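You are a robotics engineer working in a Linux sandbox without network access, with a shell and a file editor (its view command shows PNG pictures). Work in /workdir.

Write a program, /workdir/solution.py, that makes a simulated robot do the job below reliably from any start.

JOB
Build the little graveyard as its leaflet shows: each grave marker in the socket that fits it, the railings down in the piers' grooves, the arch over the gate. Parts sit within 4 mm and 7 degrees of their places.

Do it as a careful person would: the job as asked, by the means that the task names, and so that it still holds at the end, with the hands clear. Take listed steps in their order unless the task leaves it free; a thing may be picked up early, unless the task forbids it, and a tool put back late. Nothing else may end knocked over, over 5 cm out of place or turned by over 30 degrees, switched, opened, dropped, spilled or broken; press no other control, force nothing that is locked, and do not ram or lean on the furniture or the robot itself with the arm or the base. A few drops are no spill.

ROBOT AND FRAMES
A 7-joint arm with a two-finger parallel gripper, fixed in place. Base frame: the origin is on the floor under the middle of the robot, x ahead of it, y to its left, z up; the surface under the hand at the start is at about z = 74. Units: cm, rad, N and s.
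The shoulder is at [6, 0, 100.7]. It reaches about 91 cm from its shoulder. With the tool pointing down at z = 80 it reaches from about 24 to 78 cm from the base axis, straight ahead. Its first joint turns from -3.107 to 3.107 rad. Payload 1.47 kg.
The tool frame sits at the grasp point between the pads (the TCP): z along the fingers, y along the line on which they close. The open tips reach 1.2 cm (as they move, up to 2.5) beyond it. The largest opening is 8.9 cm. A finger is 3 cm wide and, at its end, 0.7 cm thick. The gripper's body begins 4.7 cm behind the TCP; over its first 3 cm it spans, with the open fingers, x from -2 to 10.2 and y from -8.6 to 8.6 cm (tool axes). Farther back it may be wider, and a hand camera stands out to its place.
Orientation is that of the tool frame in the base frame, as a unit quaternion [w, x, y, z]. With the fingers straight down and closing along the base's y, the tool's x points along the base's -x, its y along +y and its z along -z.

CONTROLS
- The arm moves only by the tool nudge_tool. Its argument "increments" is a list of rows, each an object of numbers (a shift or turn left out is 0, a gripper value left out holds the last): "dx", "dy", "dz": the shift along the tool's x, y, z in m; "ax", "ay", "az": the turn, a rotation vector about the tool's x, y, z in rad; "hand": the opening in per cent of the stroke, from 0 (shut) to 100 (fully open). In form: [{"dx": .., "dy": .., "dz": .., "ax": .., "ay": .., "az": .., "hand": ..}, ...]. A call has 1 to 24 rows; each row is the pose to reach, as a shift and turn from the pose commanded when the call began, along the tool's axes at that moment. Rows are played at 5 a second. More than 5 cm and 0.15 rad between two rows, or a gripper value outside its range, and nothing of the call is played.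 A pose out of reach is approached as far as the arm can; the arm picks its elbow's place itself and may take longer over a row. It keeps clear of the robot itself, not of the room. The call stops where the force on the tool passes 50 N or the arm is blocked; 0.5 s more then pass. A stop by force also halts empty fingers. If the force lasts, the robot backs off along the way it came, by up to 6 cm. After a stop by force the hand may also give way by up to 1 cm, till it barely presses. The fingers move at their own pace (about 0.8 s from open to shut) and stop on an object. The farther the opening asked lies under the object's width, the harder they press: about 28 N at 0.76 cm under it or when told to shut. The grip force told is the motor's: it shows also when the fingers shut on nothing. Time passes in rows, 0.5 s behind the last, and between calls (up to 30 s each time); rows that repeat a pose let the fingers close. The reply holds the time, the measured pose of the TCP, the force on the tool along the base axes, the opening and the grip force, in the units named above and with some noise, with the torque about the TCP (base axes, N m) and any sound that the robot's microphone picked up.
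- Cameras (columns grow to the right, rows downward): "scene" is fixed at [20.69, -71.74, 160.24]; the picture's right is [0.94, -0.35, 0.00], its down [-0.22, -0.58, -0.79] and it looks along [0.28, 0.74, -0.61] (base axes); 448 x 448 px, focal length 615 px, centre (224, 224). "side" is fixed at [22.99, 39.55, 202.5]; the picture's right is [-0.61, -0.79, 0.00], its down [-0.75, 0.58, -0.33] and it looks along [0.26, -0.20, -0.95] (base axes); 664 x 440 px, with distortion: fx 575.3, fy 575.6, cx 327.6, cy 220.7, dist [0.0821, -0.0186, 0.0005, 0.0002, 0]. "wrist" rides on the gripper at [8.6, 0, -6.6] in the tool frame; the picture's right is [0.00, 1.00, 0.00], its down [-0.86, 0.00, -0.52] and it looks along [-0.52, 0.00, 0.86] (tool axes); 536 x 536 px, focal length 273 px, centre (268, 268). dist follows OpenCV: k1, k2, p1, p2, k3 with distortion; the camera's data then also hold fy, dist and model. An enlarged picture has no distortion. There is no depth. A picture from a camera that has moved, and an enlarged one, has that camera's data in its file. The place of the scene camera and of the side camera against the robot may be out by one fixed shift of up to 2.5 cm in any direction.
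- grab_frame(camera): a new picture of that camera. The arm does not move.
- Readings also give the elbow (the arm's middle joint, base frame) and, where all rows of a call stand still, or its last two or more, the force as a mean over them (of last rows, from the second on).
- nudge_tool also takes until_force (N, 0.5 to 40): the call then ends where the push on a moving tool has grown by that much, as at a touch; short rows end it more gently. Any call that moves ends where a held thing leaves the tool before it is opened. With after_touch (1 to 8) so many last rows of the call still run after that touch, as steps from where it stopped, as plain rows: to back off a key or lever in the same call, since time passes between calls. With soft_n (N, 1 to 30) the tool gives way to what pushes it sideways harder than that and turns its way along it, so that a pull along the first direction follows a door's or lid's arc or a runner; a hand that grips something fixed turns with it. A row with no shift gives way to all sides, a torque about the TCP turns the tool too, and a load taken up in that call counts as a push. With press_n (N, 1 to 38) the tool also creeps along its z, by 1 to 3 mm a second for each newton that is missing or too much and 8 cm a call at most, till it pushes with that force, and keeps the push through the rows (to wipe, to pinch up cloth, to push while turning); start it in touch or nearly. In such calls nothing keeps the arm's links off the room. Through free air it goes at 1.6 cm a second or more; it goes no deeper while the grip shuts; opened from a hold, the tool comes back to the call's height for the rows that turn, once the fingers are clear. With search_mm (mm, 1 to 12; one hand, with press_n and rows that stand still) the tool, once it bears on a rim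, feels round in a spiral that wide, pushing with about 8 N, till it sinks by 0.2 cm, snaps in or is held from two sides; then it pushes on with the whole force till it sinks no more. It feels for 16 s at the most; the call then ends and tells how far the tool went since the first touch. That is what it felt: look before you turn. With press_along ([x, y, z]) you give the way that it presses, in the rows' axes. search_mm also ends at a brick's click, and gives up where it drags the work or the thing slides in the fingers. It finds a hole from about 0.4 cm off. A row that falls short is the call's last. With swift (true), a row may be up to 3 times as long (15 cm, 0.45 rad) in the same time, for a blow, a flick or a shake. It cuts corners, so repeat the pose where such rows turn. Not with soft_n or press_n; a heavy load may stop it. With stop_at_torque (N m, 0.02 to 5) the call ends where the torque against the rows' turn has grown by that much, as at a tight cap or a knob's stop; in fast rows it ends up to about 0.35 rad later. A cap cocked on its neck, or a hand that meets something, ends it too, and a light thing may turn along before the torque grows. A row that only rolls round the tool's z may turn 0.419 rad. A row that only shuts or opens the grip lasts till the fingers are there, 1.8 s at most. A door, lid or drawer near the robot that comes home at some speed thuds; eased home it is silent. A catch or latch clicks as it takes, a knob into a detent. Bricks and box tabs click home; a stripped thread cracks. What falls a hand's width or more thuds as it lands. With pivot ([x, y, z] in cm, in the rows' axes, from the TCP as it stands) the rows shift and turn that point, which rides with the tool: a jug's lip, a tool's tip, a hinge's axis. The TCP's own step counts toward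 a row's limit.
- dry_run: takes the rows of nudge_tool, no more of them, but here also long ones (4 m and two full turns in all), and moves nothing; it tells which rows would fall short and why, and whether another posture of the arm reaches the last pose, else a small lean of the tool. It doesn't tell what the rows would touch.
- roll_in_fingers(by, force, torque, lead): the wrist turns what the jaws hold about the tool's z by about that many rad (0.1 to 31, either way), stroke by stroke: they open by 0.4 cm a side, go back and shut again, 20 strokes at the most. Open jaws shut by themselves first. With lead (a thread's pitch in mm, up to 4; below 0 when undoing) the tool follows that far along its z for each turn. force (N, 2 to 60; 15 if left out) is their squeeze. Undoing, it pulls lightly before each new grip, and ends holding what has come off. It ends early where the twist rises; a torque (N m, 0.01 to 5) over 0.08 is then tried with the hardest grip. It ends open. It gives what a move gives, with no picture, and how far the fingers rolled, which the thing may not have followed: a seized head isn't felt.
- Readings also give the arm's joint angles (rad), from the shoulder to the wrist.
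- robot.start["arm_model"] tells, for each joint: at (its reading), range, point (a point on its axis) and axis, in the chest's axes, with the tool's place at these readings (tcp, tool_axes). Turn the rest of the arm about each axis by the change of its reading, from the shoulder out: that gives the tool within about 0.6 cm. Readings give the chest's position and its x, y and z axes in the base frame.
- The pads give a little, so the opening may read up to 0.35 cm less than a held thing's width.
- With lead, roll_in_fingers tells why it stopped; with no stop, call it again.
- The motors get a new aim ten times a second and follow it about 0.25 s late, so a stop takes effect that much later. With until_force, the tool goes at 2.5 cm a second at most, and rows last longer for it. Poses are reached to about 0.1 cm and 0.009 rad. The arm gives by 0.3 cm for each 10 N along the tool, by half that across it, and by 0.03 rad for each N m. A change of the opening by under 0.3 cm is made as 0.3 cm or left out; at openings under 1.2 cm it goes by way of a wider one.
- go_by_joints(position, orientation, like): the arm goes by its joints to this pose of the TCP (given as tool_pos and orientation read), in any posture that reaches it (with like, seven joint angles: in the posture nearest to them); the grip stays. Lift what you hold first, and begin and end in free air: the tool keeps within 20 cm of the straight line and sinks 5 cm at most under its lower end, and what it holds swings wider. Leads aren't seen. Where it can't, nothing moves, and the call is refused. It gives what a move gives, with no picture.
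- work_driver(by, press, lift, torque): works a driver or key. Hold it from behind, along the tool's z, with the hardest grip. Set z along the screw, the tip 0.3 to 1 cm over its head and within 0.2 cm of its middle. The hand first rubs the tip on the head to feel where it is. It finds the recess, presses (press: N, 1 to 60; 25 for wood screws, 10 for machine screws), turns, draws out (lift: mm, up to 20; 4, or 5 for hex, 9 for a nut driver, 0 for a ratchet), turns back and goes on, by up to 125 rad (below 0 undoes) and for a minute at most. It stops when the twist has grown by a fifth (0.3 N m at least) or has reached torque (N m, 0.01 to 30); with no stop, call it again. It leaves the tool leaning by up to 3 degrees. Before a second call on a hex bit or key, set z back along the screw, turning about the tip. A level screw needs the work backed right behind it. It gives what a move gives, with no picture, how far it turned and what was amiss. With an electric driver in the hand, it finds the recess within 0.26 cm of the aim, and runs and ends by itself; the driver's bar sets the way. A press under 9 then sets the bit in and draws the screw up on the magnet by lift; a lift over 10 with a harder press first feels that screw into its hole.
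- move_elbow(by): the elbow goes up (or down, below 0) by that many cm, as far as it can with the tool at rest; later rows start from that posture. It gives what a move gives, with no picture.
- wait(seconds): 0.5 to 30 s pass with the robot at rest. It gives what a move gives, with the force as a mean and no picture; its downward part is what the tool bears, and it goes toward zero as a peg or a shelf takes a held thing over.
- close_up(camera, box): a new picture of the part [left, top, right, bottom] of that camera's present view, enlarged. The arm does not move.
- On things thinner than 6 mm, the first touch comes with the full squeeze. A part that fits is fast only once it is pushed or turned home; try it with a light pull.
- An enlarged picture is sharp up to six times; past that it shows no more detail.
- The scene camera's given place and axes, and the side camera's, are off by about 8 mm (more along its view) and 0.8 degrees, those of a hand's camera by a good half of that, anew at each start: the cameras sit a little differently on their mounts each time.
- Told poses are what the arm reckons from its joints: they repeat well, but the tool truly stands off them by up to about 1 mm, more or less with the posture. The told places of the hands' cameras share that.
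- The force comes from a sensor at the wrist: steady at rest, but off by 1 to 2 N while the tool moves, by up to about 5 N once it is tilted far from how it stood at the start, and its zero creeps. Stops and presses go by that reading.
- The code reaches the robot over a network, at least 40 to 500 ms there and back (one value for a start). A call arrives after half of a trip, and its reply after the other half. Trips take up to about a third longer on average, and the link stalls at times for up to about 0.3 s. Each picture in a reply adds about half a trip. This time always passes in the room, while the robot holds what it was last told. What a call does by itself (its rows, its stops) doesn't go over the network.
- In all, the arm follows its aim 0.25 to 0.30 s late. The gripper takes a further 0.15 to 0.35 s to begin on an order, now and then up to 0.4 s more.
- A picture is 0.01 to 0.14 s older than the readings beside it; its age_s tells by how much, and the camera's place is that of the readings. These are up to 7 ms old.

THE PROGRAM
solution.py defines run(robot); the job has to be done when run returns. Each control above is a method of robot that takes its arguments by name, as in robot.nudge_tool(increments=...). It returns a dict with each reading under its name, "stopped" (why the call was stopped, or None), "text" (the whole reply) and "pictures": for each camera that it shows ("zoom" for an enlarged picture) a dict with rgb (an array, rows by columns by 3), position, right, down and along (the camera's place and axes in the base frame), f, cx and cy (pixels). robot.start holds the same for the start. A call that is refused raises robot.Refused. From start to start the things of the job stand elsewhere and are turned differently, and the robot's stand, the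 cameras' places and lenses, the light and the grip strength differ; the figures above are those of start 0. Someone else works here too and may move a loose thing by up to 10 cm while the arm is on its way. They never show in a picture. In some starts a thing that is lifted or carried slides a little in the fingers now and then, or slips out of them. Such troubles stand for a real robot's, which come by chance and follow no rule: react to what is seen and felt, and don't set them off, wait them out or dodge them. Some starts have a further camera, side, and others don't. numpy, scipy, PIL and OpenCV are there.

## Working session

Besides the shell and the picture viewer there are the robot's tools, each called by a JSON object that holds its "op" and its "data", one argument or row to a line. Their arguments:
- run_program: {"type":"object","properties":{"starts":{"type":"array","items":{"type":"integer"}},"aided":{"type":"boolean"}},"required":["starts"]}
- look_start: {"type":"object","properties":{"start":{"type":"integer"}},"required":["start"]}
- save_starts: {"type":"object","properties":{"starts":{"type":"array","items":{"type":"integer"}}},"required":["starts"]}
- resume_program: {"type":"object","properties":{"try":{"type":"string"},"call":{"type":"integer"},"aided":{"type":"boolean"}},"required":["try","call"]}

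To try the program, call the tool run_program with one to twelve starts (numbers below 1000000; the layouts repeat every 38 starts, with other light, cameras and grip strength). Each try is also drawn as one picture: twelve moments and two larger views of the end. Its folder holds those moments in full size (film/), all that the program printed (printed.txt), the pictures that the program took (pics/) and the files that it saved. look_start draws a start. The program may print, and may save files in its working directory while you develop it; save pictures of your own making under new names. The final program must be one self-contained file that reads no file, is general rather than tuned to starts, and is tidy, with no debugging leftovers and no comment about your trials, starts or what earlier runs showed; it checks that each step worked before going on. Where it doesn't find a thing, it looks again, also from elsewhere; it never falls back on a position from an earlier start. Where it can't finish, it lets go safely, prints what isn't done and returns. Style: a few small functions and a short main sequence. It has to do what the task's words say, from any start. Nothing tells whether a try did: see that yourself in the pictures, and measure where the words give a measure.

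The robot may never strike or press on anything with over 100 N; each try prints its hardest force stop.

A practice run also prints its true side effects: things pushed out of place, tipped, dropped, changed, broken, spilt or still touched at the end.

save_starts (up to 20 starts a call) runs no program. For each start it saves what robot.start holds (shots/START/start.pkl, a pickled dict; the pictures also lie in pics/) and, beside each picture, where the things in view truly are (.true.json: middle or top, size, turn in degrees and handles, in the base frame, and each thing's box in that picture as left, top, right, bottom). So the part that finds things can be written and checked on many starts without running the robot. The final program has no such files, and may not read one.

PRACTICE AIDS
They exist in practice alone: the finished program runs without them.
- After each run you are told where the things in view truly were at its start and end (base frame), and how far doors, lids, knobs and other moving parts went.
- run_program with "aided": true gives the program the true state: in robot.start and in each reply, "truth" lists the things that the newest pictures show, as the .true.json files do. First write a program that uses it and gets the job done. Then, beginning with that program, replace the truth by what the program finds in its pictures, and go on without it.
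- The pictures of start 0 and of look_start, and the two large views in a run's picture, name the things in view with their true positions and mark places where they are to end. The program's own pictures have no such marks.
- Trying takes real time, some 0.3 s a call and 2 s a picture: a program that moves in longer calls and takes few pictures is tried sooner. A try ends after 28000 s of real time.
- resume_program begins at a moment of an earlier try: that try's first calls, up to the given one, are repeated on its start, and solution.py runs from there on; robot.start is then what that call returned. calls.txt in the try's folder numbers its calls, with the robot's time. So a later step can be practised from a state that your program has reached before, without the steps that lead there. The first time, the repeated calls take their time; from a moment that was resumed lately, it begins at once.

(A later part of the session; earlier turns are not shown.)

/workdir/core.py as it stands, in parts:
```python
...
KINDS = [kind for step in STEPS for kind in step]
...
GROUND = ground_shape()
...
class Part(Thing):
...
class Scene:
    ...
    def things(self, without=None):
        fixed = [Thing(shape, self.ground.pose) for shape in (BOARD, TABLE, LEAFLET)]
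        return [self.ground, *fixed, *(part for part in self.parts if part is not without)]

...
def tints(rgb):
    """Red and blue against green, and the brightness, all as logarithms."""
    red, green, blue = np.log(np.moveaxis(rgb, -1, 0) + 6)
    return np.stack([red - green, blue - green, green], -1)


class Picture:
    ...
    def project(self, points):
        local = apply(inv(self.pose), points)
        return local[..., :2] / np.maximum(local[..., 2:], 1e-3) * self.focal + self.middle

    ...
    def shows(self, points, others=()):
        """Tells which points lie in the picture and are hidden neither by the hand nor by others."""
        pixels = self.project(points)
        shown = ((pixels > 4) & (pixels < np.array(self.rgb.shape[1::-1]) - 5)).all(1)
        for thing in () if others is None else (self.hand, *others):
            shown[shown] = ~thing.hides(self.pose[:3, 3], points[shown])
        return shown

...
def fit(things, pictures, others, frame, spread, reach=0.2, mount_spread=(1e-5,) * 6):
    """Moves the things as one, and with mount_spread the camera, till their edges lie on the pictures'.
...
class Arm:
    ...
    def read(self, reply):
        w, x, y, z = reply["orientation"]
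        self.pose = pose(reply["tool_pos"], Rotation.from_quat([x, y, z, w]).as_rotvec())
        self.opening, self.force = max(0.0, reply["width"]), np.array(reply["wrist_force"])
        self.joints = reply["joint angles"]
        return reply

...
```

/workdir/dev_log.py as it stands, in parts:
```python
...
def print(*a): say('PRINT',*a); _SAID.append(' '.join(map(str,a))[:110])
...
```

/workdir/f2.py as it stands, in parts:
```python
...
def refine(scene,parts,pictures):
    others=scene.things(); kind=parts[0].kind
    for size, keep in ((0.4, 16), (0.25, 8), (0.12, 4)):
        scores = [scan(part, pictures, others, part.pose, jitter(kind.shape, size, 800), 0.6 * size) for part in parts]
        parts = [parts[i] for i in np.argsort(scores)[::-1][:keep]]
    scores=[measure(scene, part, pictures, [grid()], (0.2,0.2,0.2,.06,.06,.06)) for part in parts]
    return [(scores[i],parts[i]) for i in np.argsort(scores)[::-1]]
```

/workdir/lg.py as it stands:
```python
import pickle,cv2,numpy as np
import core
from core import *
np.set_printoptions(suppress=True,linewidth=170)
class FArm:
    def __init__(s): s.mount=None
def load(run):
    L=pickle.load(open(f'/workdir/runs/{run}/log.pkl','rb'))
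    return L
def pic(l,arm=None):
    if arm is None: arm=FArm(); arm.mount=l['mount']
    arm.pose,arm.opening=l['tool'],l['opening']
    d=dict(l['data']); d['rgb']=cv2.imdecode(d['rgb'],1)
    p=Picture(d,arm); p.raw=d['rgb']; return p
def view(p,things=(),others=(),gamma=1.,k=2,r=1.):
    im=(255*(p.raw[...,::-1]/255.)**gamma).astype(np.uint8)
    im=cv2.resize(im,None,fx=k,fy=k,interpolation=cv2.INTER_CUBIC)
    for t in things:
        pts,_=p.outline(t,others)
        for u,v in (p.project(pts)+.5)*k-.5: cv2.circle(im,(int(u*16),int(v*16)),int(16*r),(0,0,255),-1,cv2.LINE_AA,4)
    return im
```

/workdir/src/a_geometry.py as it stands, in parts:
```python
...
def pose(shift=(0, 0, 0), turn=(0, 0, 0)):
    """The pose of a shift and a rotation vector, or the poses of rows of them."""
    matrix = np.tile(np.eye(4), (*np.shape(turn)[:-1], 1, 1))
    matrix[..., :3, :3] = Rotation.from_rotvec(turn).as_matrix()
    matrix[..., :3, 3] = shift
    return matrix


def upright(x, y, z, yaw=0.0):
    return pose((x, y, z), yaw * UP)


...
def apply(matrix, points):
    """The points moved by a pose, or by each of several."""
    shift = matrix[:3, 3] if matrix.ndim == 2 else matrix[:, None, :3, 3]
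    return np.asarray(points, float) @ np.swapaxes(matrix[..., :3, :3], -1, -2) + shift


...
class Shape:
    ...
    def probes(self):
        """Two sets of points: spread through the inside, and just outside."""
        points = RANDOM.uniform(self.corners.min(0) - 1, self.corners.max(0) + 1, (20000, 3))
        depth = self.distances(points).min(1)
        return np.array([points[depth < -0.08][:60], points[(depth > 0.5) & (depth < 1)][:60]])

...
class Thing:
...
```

```bash
cd /workdir && grep -E "FOUND" runs/015_start30/log.txt | cut -c1-150 | head -11; grep -E "calibrate site" runs/015_start30/log.txt | tail -1; cat > t21.py <<'E'
from lg import *
import time,sys
exec(open('f2.py').read())
K={k.name:k for k in KINDS}
D=pickle.load(open('v/drops.pkl','rb')); GT={**pickle.load(open('/tmp/gt20.pkl','rb')),**pickle.load(open('/tmp/gt26.pkl','rb'))}
R={}
GT['27',(52.5,-40.4,75.6)]=('cross',None)
for (s,c),(name,ps) in GT.items():
    L=D['015_start'+s]; arm=FArm(); arm.mount=L[8]['mount']
    g,grass,n,parts=L[8]['scene']; sc=Scene(Thing(GROUND,g),grass); k=K[name]
    C=[pic(l,arm) for l in L if tuple(l.get('close',{}).get('centre',()))==c]
    if ps is None:
        G=[Part(k.shape,pose(c)@upright(0,0,0,a)@pose(turn=(np.pi/2,0,0))@pose(-k.shape.centre),k) for a in np.arange(0,6.28,.26)]
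        Rr=refine(sc,G,C); p=max((q for _,q in Rr),key=lambda q:fit([q],C,[],q.pose,(.1,)*3+(.03,)*3)); ps=p.pose; print(p.centre,ps[2,2]); GT[s,c]=(name,ps)
    pts=apply(ps,k.shape.probes[0]); v=[]
    for p in C:
        u=p.project(pts[p.shows(pts,sc.things())]).round().astype(int); v.append(p.tints[u[:,1],u[:,0]]-grass)
    v=np.vstack(v); q=np.percentile(v,[10,50,90],axis=0).T.round(2)
    b=apply(g,np.c_[np.linspace(-30,30,100),np.full(100,9.5),np.full(100,-2.2)]); bv=[]
    for l in L[:9] if name=='cross' else []:
        p=pic(l,arm); u=p.project(b[p.shows(b,sc.things())]).round().astype(int); bv.append(p.tints[u[:,1],u[:,0]]-grass)
    if name in('cross','railing') or abs(ps[2,2])<.5: R.setdefault(name,[]).append(f"{s} {ps[2,2]:.1f} {q[0]} {q[1]} {q[2]}"+(f" board {np.percentile(np.vstack(bv),[10,50,90],axis=0).T.round(2).tolist()}" if bv else ''))
pickle.dump(GT,open('v/gt.pkl','wb'))
for n,v in R.items(): print(n,K[n].colour); print('\n'.join(v))
E
python t21.py
```

```text
  FOUND obelisk [60.43 36.46 79.98] up [-0.01  0.    1.  ]  | true-est [-0.13  0.04 -0.18] tilt 0 est 0.4 yaw -1
  FOUND tall pier [60.93 45.45 80.49] up [0.01 0.   1.  ]  | true-est [-0.13  0.05 -0.19] tilt 0 est 0.5 yaw -2
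  FOUND tall pier [60.34 -1.57 80.47] up [-0.  0.  1.]  | true-est [-0.04  0.07 -0.17] tilt 0 est 0.2 yaw -0
  FOUND short pier [51.94 44.99 79.16] up [0. 0. 1.]  | true-est [-0.14  0.01 -0.16] tilt 0 est 0.3 yaw -2
  FOUND short pier [51.43 37.49 79.16] up [-0.01  0.    1.  ]  | true-est [-0.13  0.01 -0.16] tilt 0 est 0.3 yaw -1
  FOUND railing [69.45 38.39 77.82] up [0.02 0.   1.  ]  | true-est [-0.15  0.11 -0.42] tilt 0 est 0.9 yaw 0
  FOUND railing [69.31 26.48 77.78] up [-0.01 -0.04  1.  ]  | true-est [-0.01  0.02 -0.38] tilt 0 est 2.3 yaw 0
  FOUND gate [69.36 15.37 78.95] up [ 0.01 -0.01  1.  ]  | true-est [-0.06  0.13 -0.35] tilt 0 est 0.7 yaw -0
  FOUND cross [40.56  8.33 78.14] up [ 0. -0.  1.]  | true-est [-0.06  0.07 -0.04] tilt 0 est 0.3 yaw -1
  FOUND headstone [ 70.86 -10.64  78.46] up [-0.    0.01  1.  ]  | true-est [-0.06  0.14 -0.16] tilt 0 est 0.3 yaw -1
  FOUND arch [70.08  7.4  78.27] up [0. 0. 1.]  | true-est [-0.08  0.1  -0.27] tilt 0 est 0.1 yaw -0
   fit p7 calibrate site share 0.96 d [ 0. -0.  0.] [ 0.  0. -0.] at [55.91 16.92 77.26] 
[ 52.4898332  -40.42243472  75.56498434] -0.05393737863443181
headstone [(0.12, 0.38), (0.21, 0.48), (-1.6, 1.0)]
20 0.0 [0.2  0.2  0.21] [0.36 0.38 0.38] [0.25 0.64 0.73]
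25 -0.0 [0.19 0.2  0.21] [0.36 0.38 0.39] [0.51 0.66 0.72]
27 0.0 [0.2  0.22 0.23] [0.34 0.36 0.38] [0.22 0.6  0.73]
obelisk [(-0.2, 0.2), (0.45, 0.9), (-1.5, 0.5)]
20 -0.3 [-0.02 -0.01  0.03] [0.64 0.69 0.7 ] [-0.44 -0.17  0.06]
31 0.3 [-0.03 -0.02  0.1 ] [0.57 0.7  0.71] [-0.26 -0.02  0.29]
cross [(0.33, 0.7), (-0.12, 0.2), (-1.3, -0.12)]
20 1.0 [0.43 0.44 0.47] [0.04 0.08 0.15] [-0.67 -0.49 -0.06] board [[0.41, 0.42, 0.43], [0.03, 0.05, 0.07], [0.07, 0.21, 0.35]]
31 0.1 [0.39 0.45 0.47] [0.03 0.12 0.15] [-0.69 -0.12  0.23] board [[0.4, 0.41, 0.43], [0.02, 0.04, 0.07], [0.25, 0.35, 0.51]]
27 -0.1 [0.44 0.45 0.47] [0.1  0.13 0.15] [-0.24  0.07  0.21] board [[0.39, 0.42, 0.43], [0.03, 0.06, 0.12], [0.11, 0.29, 0.5]]
railing [(0.1, 0.5), (0.04, 0.5), (-2.5, -0.45)]
21 0.9 [0.19 0.25 0.35] [0.21 0.28 0.41] [-1.25 -0.88 -0.59]
21 0.0 [0.18 0.19 0.22] [0.41 0.43 0.44] [-0.53 -0.31 -0.  ]
22 0.0 [0.18 0.19 0.22] [0.4  0.43 0.45] [-0.69 -0.45 -0.09]
22 0.9 [0.15 0.2  0.22] [0.23 0.34 0.4 ] [-1.19 -0.69 -0.08]
24 -0.0 [0.18 0.2  0.24] [0.38 0.43 0.45] [-0.96 -0.58 -0.19]
24 0.0 [0.17 0.19 0.2 ] [0.4  0.43 0.45] [-0.62 -0.35 -0.01]
28 1.0 [0.21 0.33 0.38] [0.15 0.23 0.41] [-1.43 -0.95 -0.66]
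28 0.3 [0.18 0.19 0.21] [0.4  0.42 0.44] [-0.66 -0.51 -0.11]
29 0.3 [0.19 0.2  0.24] [0.38 0.42 0.44] [-0.83 -0.5   0.02]
29 1.0 [0.13 0.24 0.31] [0.14 0.26 0.42] [-1.42 -0.87 -0.62]
30 -0.0 [0.18 0.19 0.21] [0.4  0.42 0.44] [-0.57 -0.31 -0.12]
gate [(0.15, 0.9), (-1.5, -0.1), (-1.0, 1.0)]
22 0.4 [0.35 0.46 0.49] [-0.66 -0.49 -0.31] [-0.07  0.23  0.83]
24 0.3 [0.23 0.45 0.56] [-0.71 -0.47 -0.04] [-0.21  0.06  0.87]
29 -0.0 [0.27 0.42 0.48] [-0.5  -0.45 -0.08] [0.08 0.43 0.97]
tall pier [(0.12, 0.38), (0.21, 0.48), (-1.6, 1.0)]
23 0.0 [0.21 0.21 0.25] [0.34 0.37 0.38] [-0.3   0.23  0.35]
23 0.0 [0.21 0.21 0.25] [0.32 0.37 0.38] [-0.34  0.27  0.5 ]
25 0.0 [0.19 0.21 0.28] [0.28 0.38 0.39] [-0.52  0.14  0.31]
short pier [(0.12, 0.38), (0.21, 0.48), (-1.6, 1.0)]
26 0.0 [0.16 0.21 0.23] [0.24 0.36 0.38] [-0.99 -0.22  0.1 ]
```

```bash
cd /workdir && ls && cat build.sh && wc -l src/*.py && cat src/a_geometry.py src/b_kit.py src/c_hand.py
```

```text
base.py
build.sh
cal0.npy
cal0.py
core.py
dev_drop.py
dev_log.py
dev_run1.py
dev_run2.py
dev_truth.py
f1.py
f2.py
fix.py
geo.py
grip.py
lg.py
log.txt
meas.py
mont.py
o1.txt
o2.txt
off.txt
pics
runs
shots
show.sh
solution.py
src
src_bak1
st1.py
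start0
t0.py
t1.py
t10.py
t11.py
t12.py
t13.py
t14.py
t15.py
t15v.py
t16.py
t17.py
t18.py
t19.py
t2.py
t20.py
t21.py
t3.py
t4.py
t5.py
t6.py
t7.py
t8.py
t9.py
tab.py
tab.txt
tail.sh
v
#!/bin/bash
# usage: build.sh [tail files]   -> solution.py ; core.py is always the clean program
cd /workdir; cat src/[a-z]_*.py > core.py; cat core.py "$@" > solution.py
  176 src/a_geometry.py
  189 src/b_kit.py
   73 src/c_hand.py
  183 src/d_picture.py
   87 src/e_arm.py
   91 src/f_plan.py
  162 src/g_find.py
  135 src/h_work.py
 1096 total
"""Builds the little graveyard in the order of its leaflet.

Every part is known as a set of convex solids. The wrist camera finds the parts by colour and
outline, and measures them by laying their edges onto those in enlarged pictures. Grasps are
chosen for reach and clearance, and each part is aimed by sight and pushed home by feel.
Lengths are in cm, and a pose is a 4 x 4 matrix.
"""
import heapq
from dataclasses import dataclass, replace
from functools import cached_property, lru_cache
from itertools import product, zip_longest

import cv2
import numpy as np
from numpy.linalg import inv, norm
from scipy import ndimage
from scipy.spatial import ConvexHull
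from scipy.spatial.transform import Rotation


class Trouble(Exception):
    """A step did not work out."""


# ---------------------------------------------------------------- geometry

UP = np.array([0.0, 0.0, 1.0])
RANDOM = np.random.default_rng(0)


def pose(shift=(0, 0, 0), turn=(0, 0, 0)):
    """The pose of a shift and a rotation vector, or the poses of rows of them."""
    matrix = np.tile(np.eye(4), (*np.shape(turn)[:-1], 1, 1))
    matrix[..., :3, :3] = Rotation.from_rotvec(turn).as_matrix()
    matrix[..., :3, 3] = shift
    return matrix


def upright(x, y, z, yaw=0.0):
    return pose((x, y, z), yaw * UP)


def raised(matrix, height):
    return pose(height * UP) @ matrix


def turn_of(matrix):
    return Rotation.from_matrix(matrix[:3, :3]).as_rotvec()


def apply(matrix, points):
    """The points moved by a pose, or by each of several."""
    shift = matrix[:3, 3] if matrix.ndim == 2 else matrix[:, None, :3, 3]
    return np.asarray(points, float) @ np.swapaxes(matrix[..., :3, :3], -1, -2) + shift


def unit(vectors):
    return vectors / np.maximum(norm(vectors, axis=-1, keepdims=True), 1e-9)


def rect(width, depth, x=0.0, y=0.0):
    return np.array([(-1, -1), (1, -1), (1, 1), (-1, 1)]) * (width / 2, depth / 2) + (x, y)


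def polygon(radius, corners, x=0.0, y=0.0):
    angles = np.arange(corners) * 2 * np.pi / corners
    return np.c_[x + radius * np.cos(angles), y + radius * np.sin(angles)]


def stack(*levels):
    """The corners of a solid, from pairs of an outline and its height."""
    return np.vstack([np.c_[outline, np.full(len(outline), z)] for outline, z in levels])


def block(width, depth, bottom, top, x=0.0, y=0.0, bevel=0.0):
    outline = rect(width, depth, x, y)
    cap = rect(width - 2 * bevel, depth - 2 * bevel, x, y)
    return stack((outline, bottom), (outline, top - bevel), (cap, top))


def slab(profile, thickness):
    return np.array([(x, side * thickness / 2, z) for x, z in profile for side in (-1, 1)])


def hull_edges(hull):
    """Yields both ends of each edge of a convex solid and the normals of its two faces."""
    normals = hull.equations[:, :3]
    for face, neighbours in enumerate(hull.neighbors):
        for other in neighbours[neighbours > face]:
            if normals[face] @ normals[other] < 0.9995:
                ends = np.intersect1d(hull.simplices[face], hull.simplices[other])
                yield *hull.points[ends], normals[face], normals[other]


class Shape:
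    """Convex solids with points along their edges; marks are outlines drawn at z = 0."""

    def __init__(self, solids, marks=(), step=0.15):
        hulls = [ConvexHull(solid) for solid in solids]
        faces = [np.unique(hull.equations.round(5), axis=0) for hull in hulls]
        self.planes = np.array([np.resize(f, (max(map(len, faces)), 4)) for f in faces])
        self.corners = np.vstack(solids)
        self.centre = (self.corners.min(0) + self.corners.max(0)) / 2
        self.radius = norm(self.corners - self.centre, axis=1).max()
        edges = [edge for hull in hulls for edge in hull_edges(hull)]
        for mark in marks:
            ends = stack((mark, 0))
            edges += [(a, b, UP, -UP) for a, b in zip(ends, np.roll(ends, 1, 0))]
        samples = []
        for a, b, first, second in edges:
            count = max(1, round(norm(b - a) / step))
            samples += [(a + (b - a) * (i + 0.5) / count, unit(b - a), first, second)
                        for i in range(count)]
        samples = np.array(samples)
        touching = (self.distances(samples[:, 0]) < 0.02).sum(1)
        self.points, self.along, *self.normals = samples[touching <= 1].transpose(1, 0, 2)

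    @cached_property
    def probes(self):
        """Two sets of points: spread through the inside, and just outside."""
        points = RANDOM.uniform(self.corners.min(0) - 1, self.corners.max(0) + 1, (20000, 3))
        depth = self.distances(points).min(1)
        return np.array([points[depth < -0.08][:60], points[(depth > 0.5) & (depth < 1)][:60]])

    def distances(self, points):
        """How far each point lies outside each solid (at least; below zero inside)."""
        return (self.planes[..., :3] @ points.T + self.planes[..., 3:]).max(1).T

    def hides(self, eye, points):
        outside = (self.planes[..., :3] @ eye + self.planes[..., 3] + 0.01)[..., None]
        rate = self.planes[..., :3] @ (points - eye).T
        crossing = -outside / np.where(abs(rate) < 1e-9, 1e-9, rate)
        enter = np.where(rate < -1e-9, crossing, 0).max(1)
        leave = np.where(rate < -1e-9, 1, crossing).min(1)
        return ((enter > 0) & (enter < np.minimum(leave, 1))).any(0)

    def outline(self, eye):
        """Tells which edge points show from eye: the silhouette and the sharp creases."""
        first, second = [(normal * unit(eye - self.points)).sum(1) for normal in self.normals]
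        sharp = (self.normals[0] * self.normals[1]).sum(1) < 0.8
        shown = ((first > 0) != (second > 0)) | (sharp & (np.minimum(first, second) > 0.1))
        shown[shown] = ~self.hides(eye, self.points[shown])
        return shown


@dataclass(eq=False)
class Thing:
    shape: Shape
    pose: np.ndarray

    @property
    def centre(self):
        return apply(self.pose, self.shape.centre)

    @property
    def corners(self):
        return apply(self.pose, self.shape.corners)

    def hides(self, eye, points):
        rays = unit(points - eye)
        near = norm(np.cross(rays, self.centre - eye), axis=1) < self.shape.radius
        local = inv(self.pose)
        near[near] = self.shape.hides(apply(local, eye), apply(local, points[near]))
        return near

    def gap(self, other):
        """The clearance between two things, counted up to 1 cm."""
        least = 1.0
        for a, b in ((self, other), (other, self)):
            points = apply(inv(b.pose) @ a.pose, a.shape.points)
            low, high = b.shape.corners.min(0) - 1, b.shape.corners.max(0) + 1
            near = points[((points > low) & (points < high)).all(1)]
            least = b.shape.distances(near).min(initial=least)
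        return least


# ---------------------------------------------------------------- the kit
# A part's origin lies where it rests once it is built in, with x along its broad side.
# The ground's origin is the middle of its top, with x along the fence and y toward the graves.

PEG = 1.6
BOARD_TOP, TABLE_TOP = -2.2, -3.1
FENCE_Y, GRAVE_Y = -5.2, 4.2
SIDES = (-1, 1)


def peg(outline, length=PEG):
    tip = outline - 0.14 * unit(outline - outline.mean(0))
    return stack((tip, -length), (outline, 0.1 - length), (outline, 0))


def cross_shape():
    return Shape([peg(rect(1.5, 1.1)), block(2.2, 1.6, 0, 0.8, bevel=0.2),
                  block(1.2, 1.0, 0.7, 6.6), block(4.0, 0.9, 4.08, 5.1)])


def obelisk_shape():
    plinth = [(1.5, 0), (1.5, 1.15), (1.3, 1.3)]
    shaft = [(1.12, 1.2), (0.8, 7.0), (0.05, 8.2)]
    return Shape([peg(polygon(0.9, 6))]
                 + [stack(*[(polygon(r, 6), z) for r, z in part]) for part in (plinth, shaft)])


def headstone_shape():
    return Shape([peg(rect(2.6, 0.9)), block(3.6, 1.2, 0, 3.4), slab(polygon(1.8, 24, 0, 3.4)[:13], 1.15)])


def pier_shape(height, top):
    cheeks = [block(2.0, 0.71, 0, height, 0, side * 0.645, bevel=0.12) for side in SIDES]
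    return Shape([peg(rect(1.2, 1.2)), block(0.95, 0.8, 0, height - 0.03), top, *cheeks])


def ball(radius, z):
    angles = np.linspace(-1.3, 1.3, 6)
    return stack(*[(polygon(radius * np.cos(a), 10), z + radius * np.sin(a)) for a in angles])


def fence_solids(width, height, bars):
    solids = [block(width - 0.6, 0.46, z, z + 0.33) for z in (0.26, height - 1.54)]
    for x in (0.3 - width / 2, width / 2 - 0.3):
        post, end = rect(0.6, 0.5, x), rect(0.4, 0.3, x)
        solids += [stack((end, 0), (post, 0.1), (post, height - 0.1), (end, height))]
    for x in np.linspace(0.3 - width / 2, width / 2 - 0.3, bars + 2)[1:-1]:
        head, tip = rect(0.5, 0.46, x), rect(0.12, 0.1, x)
        solids += [block(0.25, 0.44, 0.4, height - 0.55, x),
                   stack((head, height - 0.6), (head, height + 0.11), (tip, height + 0.31))]
    return solids


def gate_shape():
    pegs = [peg(polygon(0.26, 12, side * 2.05), 1.2) for side in SIDES]
    return Shape(fence_solids(4.7, 6.2, 3) + pegs)


def arch_shape():
    rings = [polygon(radius, 18)[:10] * (1, 0.85) + (0, 1.3) for radius in (2.8, 4.4)]
    stones = [slab(np.vstack([ring[i:i + 2] for ring in rings]), 1.4) for i in range(9)]
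    feet = [block(2.0, 2.0, 0, 1.3, side * 3.6, bevel=0.12) for side in SIDES]
    wing = np.array([(0, 4.9), (0.7, 5.05), (1.35, 5.33), (1.55, 5.78), (1.3, 6.27), (0.8, 6.38), (0, 5.6)])
    bat = [slab(wing * (side, 1), 0.37) for side in SIDES] + [block(0.5, 0.36, 5.2, 6.05)]
    return Shape(stones + feet + bat)


def ground_shape():
    sockets = [rect(1.25, 1.25, side * x, FENCE_Y) for x in (3.6, 11.2) for side in SIDES]
    sockets += [polygon(0.28, 8, side * 2.05, FENCE_Y) for side in SIDES]
    sockets += [rect(2.65, 0.95, -7.8, GRAVE_Y), polygon(0.93, 6, 0, GRAVE_Y),
                rect(1.55, 1.15, 7.8, GRAVE_Y)]
    mounds = [rect(2.6, 4.2, side * 7.8, 0.4) for side in SIDES]
    return Shape([block(26, 16, BOARD_TOP, 0)], sockets + mounds, step=0.3)


@dataclass(eq=False)
class Kind:
    name: str
    shape: Shape
    colour: list    # the ranges of its tints, counted from those of the grass
    symmetry: int   # so many turns about z look the same
    sides: list     # the directions in which it can lie on a level top
    places: list    # where it is built in: x, y, z on the ground
    holders: list   # where the board has a holder for it: x, y, yaw
    entries: list   # the heights above its place at which it meets a guide
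    grips: list     # the fingers' closing direction, the width there, and the point x, y, z

    @property
    def foot(self):
        return -self.shape.corners[:, 2].min()


BROWN = [(0.33, 0.7), (-0.12, 0.2), (-1.3, -0.12)]
BLUE = [(-0.2, 0.2), (0.45, 0.9), (-1.5, 0.5)]
GREY = [(0.12, 0.38), (0.21, 0.48), (-1.6, 1.0)]
BLACK = [(0.1, 0.5), (0.04, 0.5), (-2.5, -0.45)]
GOLD = [(0.15, 0.9), (-1.5, -0.1), (-1.0, 1.0)]
ACROSS, LENGTHWISE = np.pi / 2, 0.0
FLAT, EDGE = (0, 1, 0), (1, 0, 0)

CROSS = Kind("cross", cross_shape(), BROWN, 2, [(0, 1, 0.05), (1, 0, -0.21)],
             [(7.8, GRAVE_Y, 0)], [(22.5, -4.5, 0)], [PEG],
             [(ACROSS, 1.0, (0, 0, 4.7)), (LENGTHWISE, 4.0, (0, 0, 4.6))])
OBELISK = Kind("obelisk", obelisk_shape(), BLUE, 6, [(0, 1, 0.1)],
               [(0, GRAVE_Y, 0)], [(-19.5, 4.5, np.pi / 6)], [PEG],
               [(ACROSS + k * np.pi / 3, 1.7, (0, 0, 5.0)) for k in range(3)])
HEADSTONE = Kind("headstone", headstone_shape(), GREY, 2, [FLAT, EDGE],
                 [(-7.8, GRAVE_Y, 0)], [(27.5, 4.0, ACROSS)], [PEG],
                 [(ACROSS, 1.2, (0, 0, 3.4)), (LENGTHWISE, 3.6, (0, 0, 2.8))])
TALL_PIER = Kind("tall pier", pier_shape(8.5, block(0.8, 0.8, 8.4, 9.3, bevel=0.15)), GREY, 2, [FLAT, EDGE],
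                 [(side * 3.6, FENCE_Y, 0) for side in SIDES], [(-28.5, 5, ACROSS), (18.5, 4.5, 0)], [PEG],
                 [(ACROSS, 2.0, (0, 0, 6.8)), (LENGTHWISE, 2.0, (0, 0, 6.8))])
SHORT_PIER = Kind("short pier", pier_shape(5.8, ball(0.48, 6.2)), GREY, 2, [FLAT, EDGE],
                  [(side * 11.2, FENCE_Y, 0) for side in SIDES], [(-28, -4, ACROSS), (-20.5, -4.5, 0)], [PEG],
                  [(ACROSS, 2.0, (0, 0, 4.3)), (LENGTHWISE, 2.0, (0, 0, 4.3))])
RAILING = Kind("railing", Shape(fence_solids(6.5, 5.0, 5)), BLACK, 2, [FLAT],
               [(side * 7.4, FENCE_Y, 0) for side in SIDES], [(-21.5, 13.5, 0), (-9.5, 13.5, 0)], [8.5, 5.8],
               [(ACROSS, 0.5, (x, 0, 3.9)) for x in (0, -0.6, 0.6)])
GATE = Kind("gate", gate_shape(), GOLD, 2, [FLAT],
            [(0, FENCE_Y, 0)], [(1.5, 13.5, 0)], [8.5, 1.2],
            [(ACROSS, 0.5, (0, 0, 4.9))])
ARCH = Kind("arch", arch_shape(), GREY, 2, [(0, 1, 0.08)],
            [(0, FENCE_Y, 8.5)], [], [0.8],
            [(ACROSS, 1.4, (x, 0, z)) for x, z in ((0, 4.4), (-1.4, 4.2), (1.4, 4.2))])
STEPS = [(CROSS, OBELISK, HEADSTONE), (TALL_PIER,), (SHORT_PIER,), (RAILING,), (GATE,), (ARCH,)]
KINDS = [kind for step in STEPS for kind in step]


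def holder_solid(kind, x, y, yaw):
    foot = kind.shape.corners[kind.shape.corners[:, 2] < 0.5 - kind.foot]
    width, depth, _ = np.ptp(foot, axis=0) + 1.1
    return apply(upright(x, y, BOARD_TOP, yaw), block(width, depth, 0, 1.2))


GROUND = ground_shape()
BOARD = Shape([block(66, 30, TABLE_TOP, BOARD_TOP, 0, 6)]
              + [holder_solid(kind, *holder) for kind in KINDS for holder in kind.holders], step=0.5)
TABLE = Shape([block(200, 90, TABLE_TOP - 3, TABLE_TOP)], step=50)
LEAFLET = Shape([stack((rect(42, 19.5, 0, 33), TABLE_TOP), (rect(42, 5, 0, 40.3), 23.7))], step=0.5)


def floor_at(x, y):
    """The height of the level top at places given in the ground's frame."""
    return np.select([(abs(x) < 13) & (abs(y) < 8), (abs(x) < 33) & (abs(y - 6) < 15)], [0, BOARD_TOP], TABLE_TOP)


@dataclass(eq=False)
class Part(Thing):
    kind: Kind

    def sits_at(self, place, within=0.25):
        """Tells whether the part has that pose, or one that looks the same."""
        off = inv(place) @ self.pose
        twist = np.sin(np.arctan2(off[1, 0], off[0, 0]) * self.kind.symmetry / 2) * 2 / self.kind.symmetry
        return norm(off[:3, 3]) < within and np.hypot(twist, norm(off[:3, 2] - UP)) < within / 3


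class Scene:
    def __init__(self, ground, grass):
        self.ground, self.grass, self.parts = ground, grass, []

    def things(self, without=None):
        fixed = [Thing(shape, self.ground.pose) for shape in (BOARD, TABLE, LEAFLET)]
        return [self.ground, *fixed, *(part for part in self.parts if part is not without)]

    def at(self, x, y, z, yaw=0.0):
        return self.ground.pose @ upright(x, y, z, yaw)

    def places(self, kind):
        return [self.at(*place) for place in kind.places]

    def holders(self, kind):
        return [self.at(x, y, BOARD_TOP + kind.foot, yaw) for x, y, yaw in kind.holders]

    def free(self, places):
        return [place for place in places if not any(part.sits_at(place) for part in self.parts)]

    def lacks(self, kind):
        return len(kind.places) > sum(part.kind is kind for part in self.parts)

    def built(self, part):
        return any(map(part.sits_at, self.places(part.kind)))

    def holds(self, part):
        """Tells whether the part stands in a holder or a socket."""
        return any(part.sits_at(place, 0.8) for place in self.places(part.kind) + self.holders(part.kind))


# ---------------------------------------------------------------- the hand and its reach

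STROKE = 8.9
SHOULDER = np.array([6.0, 0.0, 100.7])
DOWN = pose(turn=(0, np.pi, 0))
CAMERA, GAZE = np.array([8.6, 0, -6.6]), np.array([-0.52, 0, 0.86])


def tip_reach(opening):
    """How far the fingertips reach beyond the TCP."""
    return np.sqrt(5.5 ** 2 - (opening / 2 - 0.9) ** 2) - 3.0


@lru_cache(None)
def hand_shape(opening):
    solids = [stack((rect(4.4, 9.8), -4.7), (rect(7.6, 9.8), -14)), block(8, 8, -26, -14),
              block(2.4, 3.4, -12.8, -8.2, -4.7), block(3.8, 2.8, -10, -6.7, 9.2)]
    tip = tip_reach(opening)
    for side in SIDES:
        def layer(thickness, back):
            return rect(3.0, thickness, 0, side * (opening + thickness) / 2), tip - back
        solids += [stack(layer(0.7, 0), layer(0.7, 4)), stack(layer(1.2, 1.6), layer(1.2, 4)),
                   stack(layer(1.8, 3.9), layer(4.2, 6.4), layer(4.2, 8))]
    return Shape(solids, step=0.4)


def hand_at(tool, opening):
    return Thing(hand_shape(round(opening, 1)), tool)


def bearing(point):
    return np.arctan2(point[1] - SHOULDER[1], point[0] - SHOULDER[0])


def tool_pose(point, lean=(0, 0, 0), roll=0.0):
    """A tool pose by its lean from straight down and its roll, which is about the last joint's angle."""
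    return pose(point, lean) @ pose(turn=(bearing(point) - roll - np.pi) * UP) @ DOWN


def lean_and_roll(tool):
    lean = unit(np.cross(-UP, tool[:3, 2])) * np.arccos(np.clip(-tool[2, 2], -1, 1))
    x, y, _ = apply(pose(turn=-lean), tool[:3, 0])
    return lean, (bearing(tool[:3, 3]) - np.arctan2(y, x) + np.pi) % (2 * np.pi) - np.pi


def spare_reach(tool):
    """By how much the arm could still stretch at this pose."""
    wrist = tool[:3, 3] - 24.7 * tool[:3, 2] - SHOULDER
    axial = wrist @ tool[:3, 2]
    return 64.9 - np.hypot(axial, norm(wrist - axial * tool[:3, 2]) - 7.6)


def within_reach(tool):
    """The pose drawn toward the shoulder as far as the reach asks."""
    while spare_reach(tool) < 0.8:
        tool = pose(0.3 * unit((SHOULDER - tool[:3, 3]) * (1, 1, 0))) @ tool
    return tool


def viewpoint(target, distance, roll, lean=(0, 0, 0)):
    """A tool pose from which the wrist camera looks at target."""
    return within_reach(tool_pose(target, lean, roll) @ pose(-CAMERA - distance * GAZE))


def path(start, goal, step):
    """Poses on the straight way to goal, turning the way round that the wrist allows."""
    ends = [np.r_[tool[:3, 3], np.hstack(lean_and_roll(tool))] for tool in (start, goal)]
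    way = ends[1] - ends[0]
    turn = norm(way[3:6]) + abs(way[6]) + norm(way[:2]) / 25
    count = int(max(norm(way[:3]) / step, turn / 0.13)) + 1
    return [tool_pose(at[:3], at[3:6], at[6]) for at in np.linspace(*ends, count + 1)[1:]]
```

```bash
cd /workdir && cat src/d_picture.py src/e_arm.py
```

```text
# ---------------------------------------------------------------- pictures

def camera_pose(data):
    axes = Rotation.from_matrix(np.c_[data["right"], data["down"], data["along"]])
    return pose(data["position"], axes.as_rotvec())


def sample(image, pixels, how=cv2.INTER_LINEAR):
    """The image's values at rows by columns of pixel positions."""
    return cv2.remap(image, pixels.astype(np.float32), None, how)


def tints(rgb):
    """Red and blue against green, and the brightness, all as logarithms."""
    red, green, blue = np.log(np.moveaxis(rgb, -1, 0) + 6)
    return np.stack([red - green, blue - green, green], -1)


class Picture:
    """A picture of the wrist camera, taken where the arm now stands."""

    def __init__(self, data, arm):
        self.arm, self.tool, self.focal = arm, arm.pose, data["f"]
        self.middle = np.array([data["cx"], data["cy"]]) - 0.5
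        self.hand = hand_at(self.tool, arm.opening)
        self.rgb = cv2.GaussianBlur(data["rgb"].astype(np.float32), (0, 0), 0.8)
        light = (cv2.GaussianBlur(self.rgb, (0, 0), 5) + 10) ** 0.6
        dx, dy = [cv2.Sobel(self.rgb, -1, i, 1 - i) / light for i in (1, 0)]
        self.slopes = np.dstack([(dx * dx - dy * dy).sum(2), 2 * (dx * dy).sum(2)])
        self.grain = np.sqrt(np.median(norm(self.slopes, axis=2)))
        self.tints, self.blurred = tints(self.rgb), {}

    @property
    def pose(self):
        return self.tool @ self.arm.mount

    def project(self, points):
        local = apply(inv(self.pose), points)
        return local[..., :2] / np.maximum(local[..., 2:], 1e-3) * self.focal + self.middle

    def rays(self, pixels):
        return np.c_[(pixels - self.middle) / self.focal, np.ones(len(pixels))] @ self.pose[:3, :3].T

    def shows(self, points, others=()):
        """Tells which points lie in the picture and are hidden neither by the hand nor by others."""
        pixels = self.project(points)
        shown = ((pixels > 4) & (pixels < np.array(self.rgb.shape[1::-1]) - 5)).all(1)
        for thing in () if others is None else (self.hand, *others):
            shown[shown] = ~thing.hides(self.pose[:3, 3], points[shown])
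        return shown

    def outline(self, thing, others=()):
        """The thing's edge points that show here, and the edges' directions in the picture."""
        shape = thing.shape
        shown = shape.outline(apply(inv(thing.pose), self.pose[:3, 3]))
        points, ahead = [apply(thing.pose, (shape.points + k * shape.along)[shown]) for k in (0, 0.01)]
        shown = self.shows(points, [other for other in others if other is not thing])
        return points[shown], unit(self.project(ahead[shown]) - self.project(points[shown]))

    def edges(self, blur):
        """The edges' directions, of one strength and blurred by so many pixels."""
        if blur not in self.blurred:
            edges = self.slopes / (norm(self.slopes, axis=2, keepdims=True) + (4 * self.grain) ** 2)
            self.blurred[blur] = cv2.GaussianBlur(edges.astype(np.float32), (0, 0), blur)
        return self.blurred[blur]

    def match(self, thing, others, reach):
        """Looks for an edge within reach of each point of the thing's outline.

        Returns the points, the normals of the planes through the camera and the edges found,
        how clear those edges are, and the size of a pixel at each point.
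        """
        points, tangents = self.outline(thing, others)
        if not len(points):
            return points, points, *np.zeros((3, 0))
        pixel = (points - self.pose[:3, 3]) @ self.pose[:3, 2] / self.focal
        span = max(2.0, reach / pixel.mean())
        steps = np.arange(-int(span) - 1, int(span) + 1.1, 0.5)
        pixels, normals = self.project(points), tangents[:, ::-1] * (1, -1)
        slopes = sample(self.slopes, pixels[:, None] + steps[:, None] * normals[:, None], cv2.INTER_CUBIC)
        strength = np.sqrt(np.maximum((slopes * doubled(normals)[:, None]).sum(2), 0))
        before, middle, after = strength[:, :-2], strength[:, 1:-1], strength[:, 2:]
        merit = np.sqrt(middle) * np.exp(-(steps[1:-1] / span) ** 2) * (middle >= np.maximum(before, after))
        best = np.arange(len(points)), merit.argmax(1)
        bend = np.minimum(before + after - 2 * middle, -1e-9)[best]
        offset = steps[1:-1][best[1]] + np.clip((before - after)[best] / bend / 4, -0.5, 0.5)
        found = pixels + offset[:, None] * normals
        clear = np.clip(middle[best] * (merit[best] > 0) / self.grain / 2 - 0.75, 0, 1)
        return points, unit(np.cross(self.rays(found), self.rays(found + tangents))), clear, rarity(tangents), pixel


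def doubled(normals):
    """Directions at twice their angle, so that an edge and its reverse are the same."""
    x, y = normals[..., 0], normals[..., 1]
    return np.stack([x * x - y * y, 2 * x * y], -1)


def rarity(tangents):
    """Weights that give the few edges across a thing about as much say as the many along it."""
    bins = np.round(np.arctan2(*tangents.T) * 4 / np.pi).astype(int) % 4
    weights = 1 / (15 + np.bincount(bins)[bins])
    return weights / weights.mean()


def lever_rows(frame, points, planes):
    """How the points' distances from their planes change as frame shifts and turns."""
    return np.c_[planes, np.cross(points - frame[:3, 3], planes)] @ np.kron(np.eye(2), frame[:3, :3])


def fit(things, pictures, others, frame, spread, reach=0.2, mount_spread=(1e-5,) * 6):
    """Moves the things as one, and with mount_spread the camera, till their edges lie on the pictures'.

    spread tells how far they may shift along and turn about the axes of frame.
    Returns the share of their outline that was found.
    """
    arm = pictures[0].arm
    relative, mount = [inv(frame) @ thing.pose for thing in things], arm.mount
    stiffness = np.diag(1 / np.square([*spread, *mount_spread]))
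    change = np.zeros(12)
    for span in np.geomspace(reach, 0.05, 7):
        found = []
        for picture, thing in product(pictures, things):
            points, planes, clear, weights, pixel = picture.match(thing, others, span)
            rows = np.c_[lever_rows(frame, points, planes), -lever_rows(picture.pose, points, planes)]
            found.append((rows, ((points - picture.pose[:3, 3]) * planes).sum(1), clear * weights, pixel))
        rows, misses, clear, pixel = map(np.concatenate, zip(*found))
        noise, step = np.maximum(span / 3, 0.6 * pixel), np.zeros(12)
        for _ in range(4):
            weighted = rows.T * clear / (noise ** 2 + (misses + rows @ step) ** 2) / 4
            step = -np.linalg.solve(weighted @ rows + stiffness, weighted @ misses + stiffness @ change)
        change += step
        for thing, place in zip(things, relative):
            thing.pose = frame @ pose(change[:3], change[3:6]) @ place
        arm.mount = mount @ pose(change[6:9], change[9:])
    return (clear * (abs(misses + rows @ step) < np.maximum(0.04, pixel))).sum() / max(len(clear), 40)


def scan(thing, pictures, others, frame, moves, blur):
    """Gives the thing that one of the moves (poses in frame) which best lays its outline on edges."""
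    moves = frame @ moves @ inv(frame)
    scores, count = np.zeros(len(moves)), 0
    for picture in pictures:
        points, tangents = picture.outline(thing, others)
        if len(points) < 10:
            continue
        every = 1 + len(points) // 120
        points, tangents = points[::every], tangents[::every]
        edges = picture.edges(max(1, round(2 * blur * picture.focal / norm(thing.centre - picture.pose[:3, 3]))) / 2)
        scores -= (sample(edges, picture.project(apply(moves, points))) * doubled(tangents)).sum(2) @ rarity(tangents)
        count += len(points)
    thing.pose = moves[scores.argmax()] @ thing.pose
    return scores.max() / max(count, 60)


def lay(thing, pictures, others, frame, searches, spread, blur):
    """Fits the thing after each search, a set of moves; a later one has to show clearly better.

    Returns the share of the thing's outline that was found.
    """
    best, start = -1.0, thing.pose
    for moves in searches:
        guess = replace(thing, pose=start)
        scan(guess, pictures, others, frame, moves, blur)
        share = fit([guess], pictures, others, frame, spread, 2 * blur + 0.03)
        if share > best + 0.06:
            best, thing.pose = share, guess.pose
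    return best


def grid(**spans):
    """All poses made of the given shifts x, y, z and turns a, b, c, each as a limit and a step."""
    axes = [np.arange(-round(spans[k][0] / spans[k][1]), round(spans[k][0] / spans[k][1]) + 1) * spans[k][1]
            if k in spans else [0.0] for k in "xyzabc"]
    moves = np.array(list(product(*axes)))
    return pose(moves[:, :3], moves[:, 3:])


def jitter(shape, size, count):
    """Random poses that move a shape about its centre by about size; the first leaves it be."""
    moves = RANDOM.normal(0, size, (count, 6)) * (np.arange(count) > 0)[:, None]
    return pose(moves[:, :3], moves[:, 3:] * 1.5 / shape.radius)


# ---------------------------------------------------------------- the arm

class Arm:
    """The robot, with its measured pose, the pose it was last sent to, and its camera's mount."""

    def __init__(self, robot):
        self.robot = robot
        self.read(robot.start)
        self.aimed = self.pose
        self.mount = inv(self.pose) @ camera_pose(robot.start["pictures"]["wrist"])

    def read(self, reply):
        w, x, y, z = reply["orientation"]
        self.pose = pose(reply["tool_pos"], Rotation.from_quat([x, y, z, w]).as_rotvec())
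        self.opening, self.force = max(0.0, reply["width"]), np.array(reply["wrist_force"])
        self.joints = reply["joint angles"]
        return reply

    def rows(self, poses, **more):
        moves = [inv(self.aimed) @ goal for goal in poses]
        return [dict(zip(("dx", "dy", "dz", "ax", "ay", "az"), map(float, (*m[:3, 3] / 100, *turn_of(m)))), **more)
                for m in moves]

    def nudge(self, goals, step, opening=None, rest=0, **options):
        """Goes through the goals; returns why the arm stopped, if it did."""
        poses = [p for a, b in zip((self.aimed, *goals), goals) for p in path(a, b, step)]
        poses += poses[-1:] * rest
        more = {} if opening is None else {"hand": float(min(100, 100 * opening / STROKE))}
        for first in range(0, len(poses), 24):
            batch = poses[first:first + 24]
            stopped = self.read(self.robot.nudge_tool(increments=self.rows(batch, **more), **options))["stopped"]
            self.aimed = self.pose if stopped else batch[-1]
            if stopped:
                return stopped

    def move(self, *goals, opening=None):
        """Goes through the goals in free air."""
        for way in (goals, goals[-1:]):
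            stopped = self.nudge(way, 3.5, opening, rest=2)
            if stopped:
                raise Trouble(f"a move was stopped: {stopped}")
            miss = inv(self.aimed) @ self.pose
            if norm(miss[:3, 3]) < 0.2 and norm(turn_of(miss)) < 0.02:
                self.aimed = self.aimed @ pose(0.25 * miss[:3, 3], 0.25 * turn_of(miss))
                return
            self.aimed = self.pose
        if norm((self.pose - goals[-1])[:3, 3]) > 0.6:
            raise Trouble("a move fell short")

    def travel(self, *goals, opening=None):
        """A long move, after which the elbow is brought back up if it has swung aside."""
        self.move(*goals, opening=opening)
        if abs(self.joints[2]) > 0.35:
            self.read(self.robot.move_elbow(by=20))
            self.aimed = self.pose
            self.move(goals[-1])

    def feel(self, *goals, force=6.0, step=0.5):
        """Goes through the goals till something pushes back; tells whether it did."""
        return bool(self.nudge(goals, step, until_force=force))

    def grip(self, opening):
        self.nudge([self.aimed], 1, opening, rest=5)

    def unwind(self, goal, opening=None):
        """Goes to a pose in free air with the elbow straight up."""
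        x, y, z, w = map(float, Rotation.from_matrix(goal[:3, :3]).as_quat())
        like = [float(bearing(goal[:3, 3])), 0, 0, 1.9, 0, 1.2, float(lean_and_roll(goal)[1])]
        try:
            self.read(self.robot.go_by_joints(position=goal[:3, 3].tolist(), orientation=[w, x, y, z], like=like))
            self.aimed = self.pose
        except self.robot.Refused:
            pass
        self.move(goal, opening=opening)

    def look(self, points=None, margin=1.0):
        """A picture of the wrist camera, enlarged to show the points with a margin."""
        box = [48, 0, 488, 440]
        if points is not None:
            local = apply(inv(self.pose @ self.mount), points)
            pixels = np.clip(local[:, :2] / np.maximum(local[:, 2:], 1) * 273 + 268, 0, 536)
            size = int(np.clip(np.ptp(pixels, axis=0).max() + 2 * margin * 273 / local[:, 2].mean(), 90, 500))
            left, top = np.clip((pixels.min(0) + pixels.max(0) - size) / 2, 0, 536 - size).astype(int).tolist()
            box = [left, top, left + size, top + size]
        return Picture(self.robot.close_up(camera="wrist", box=box)["pictures"]["zoom"], self)
```

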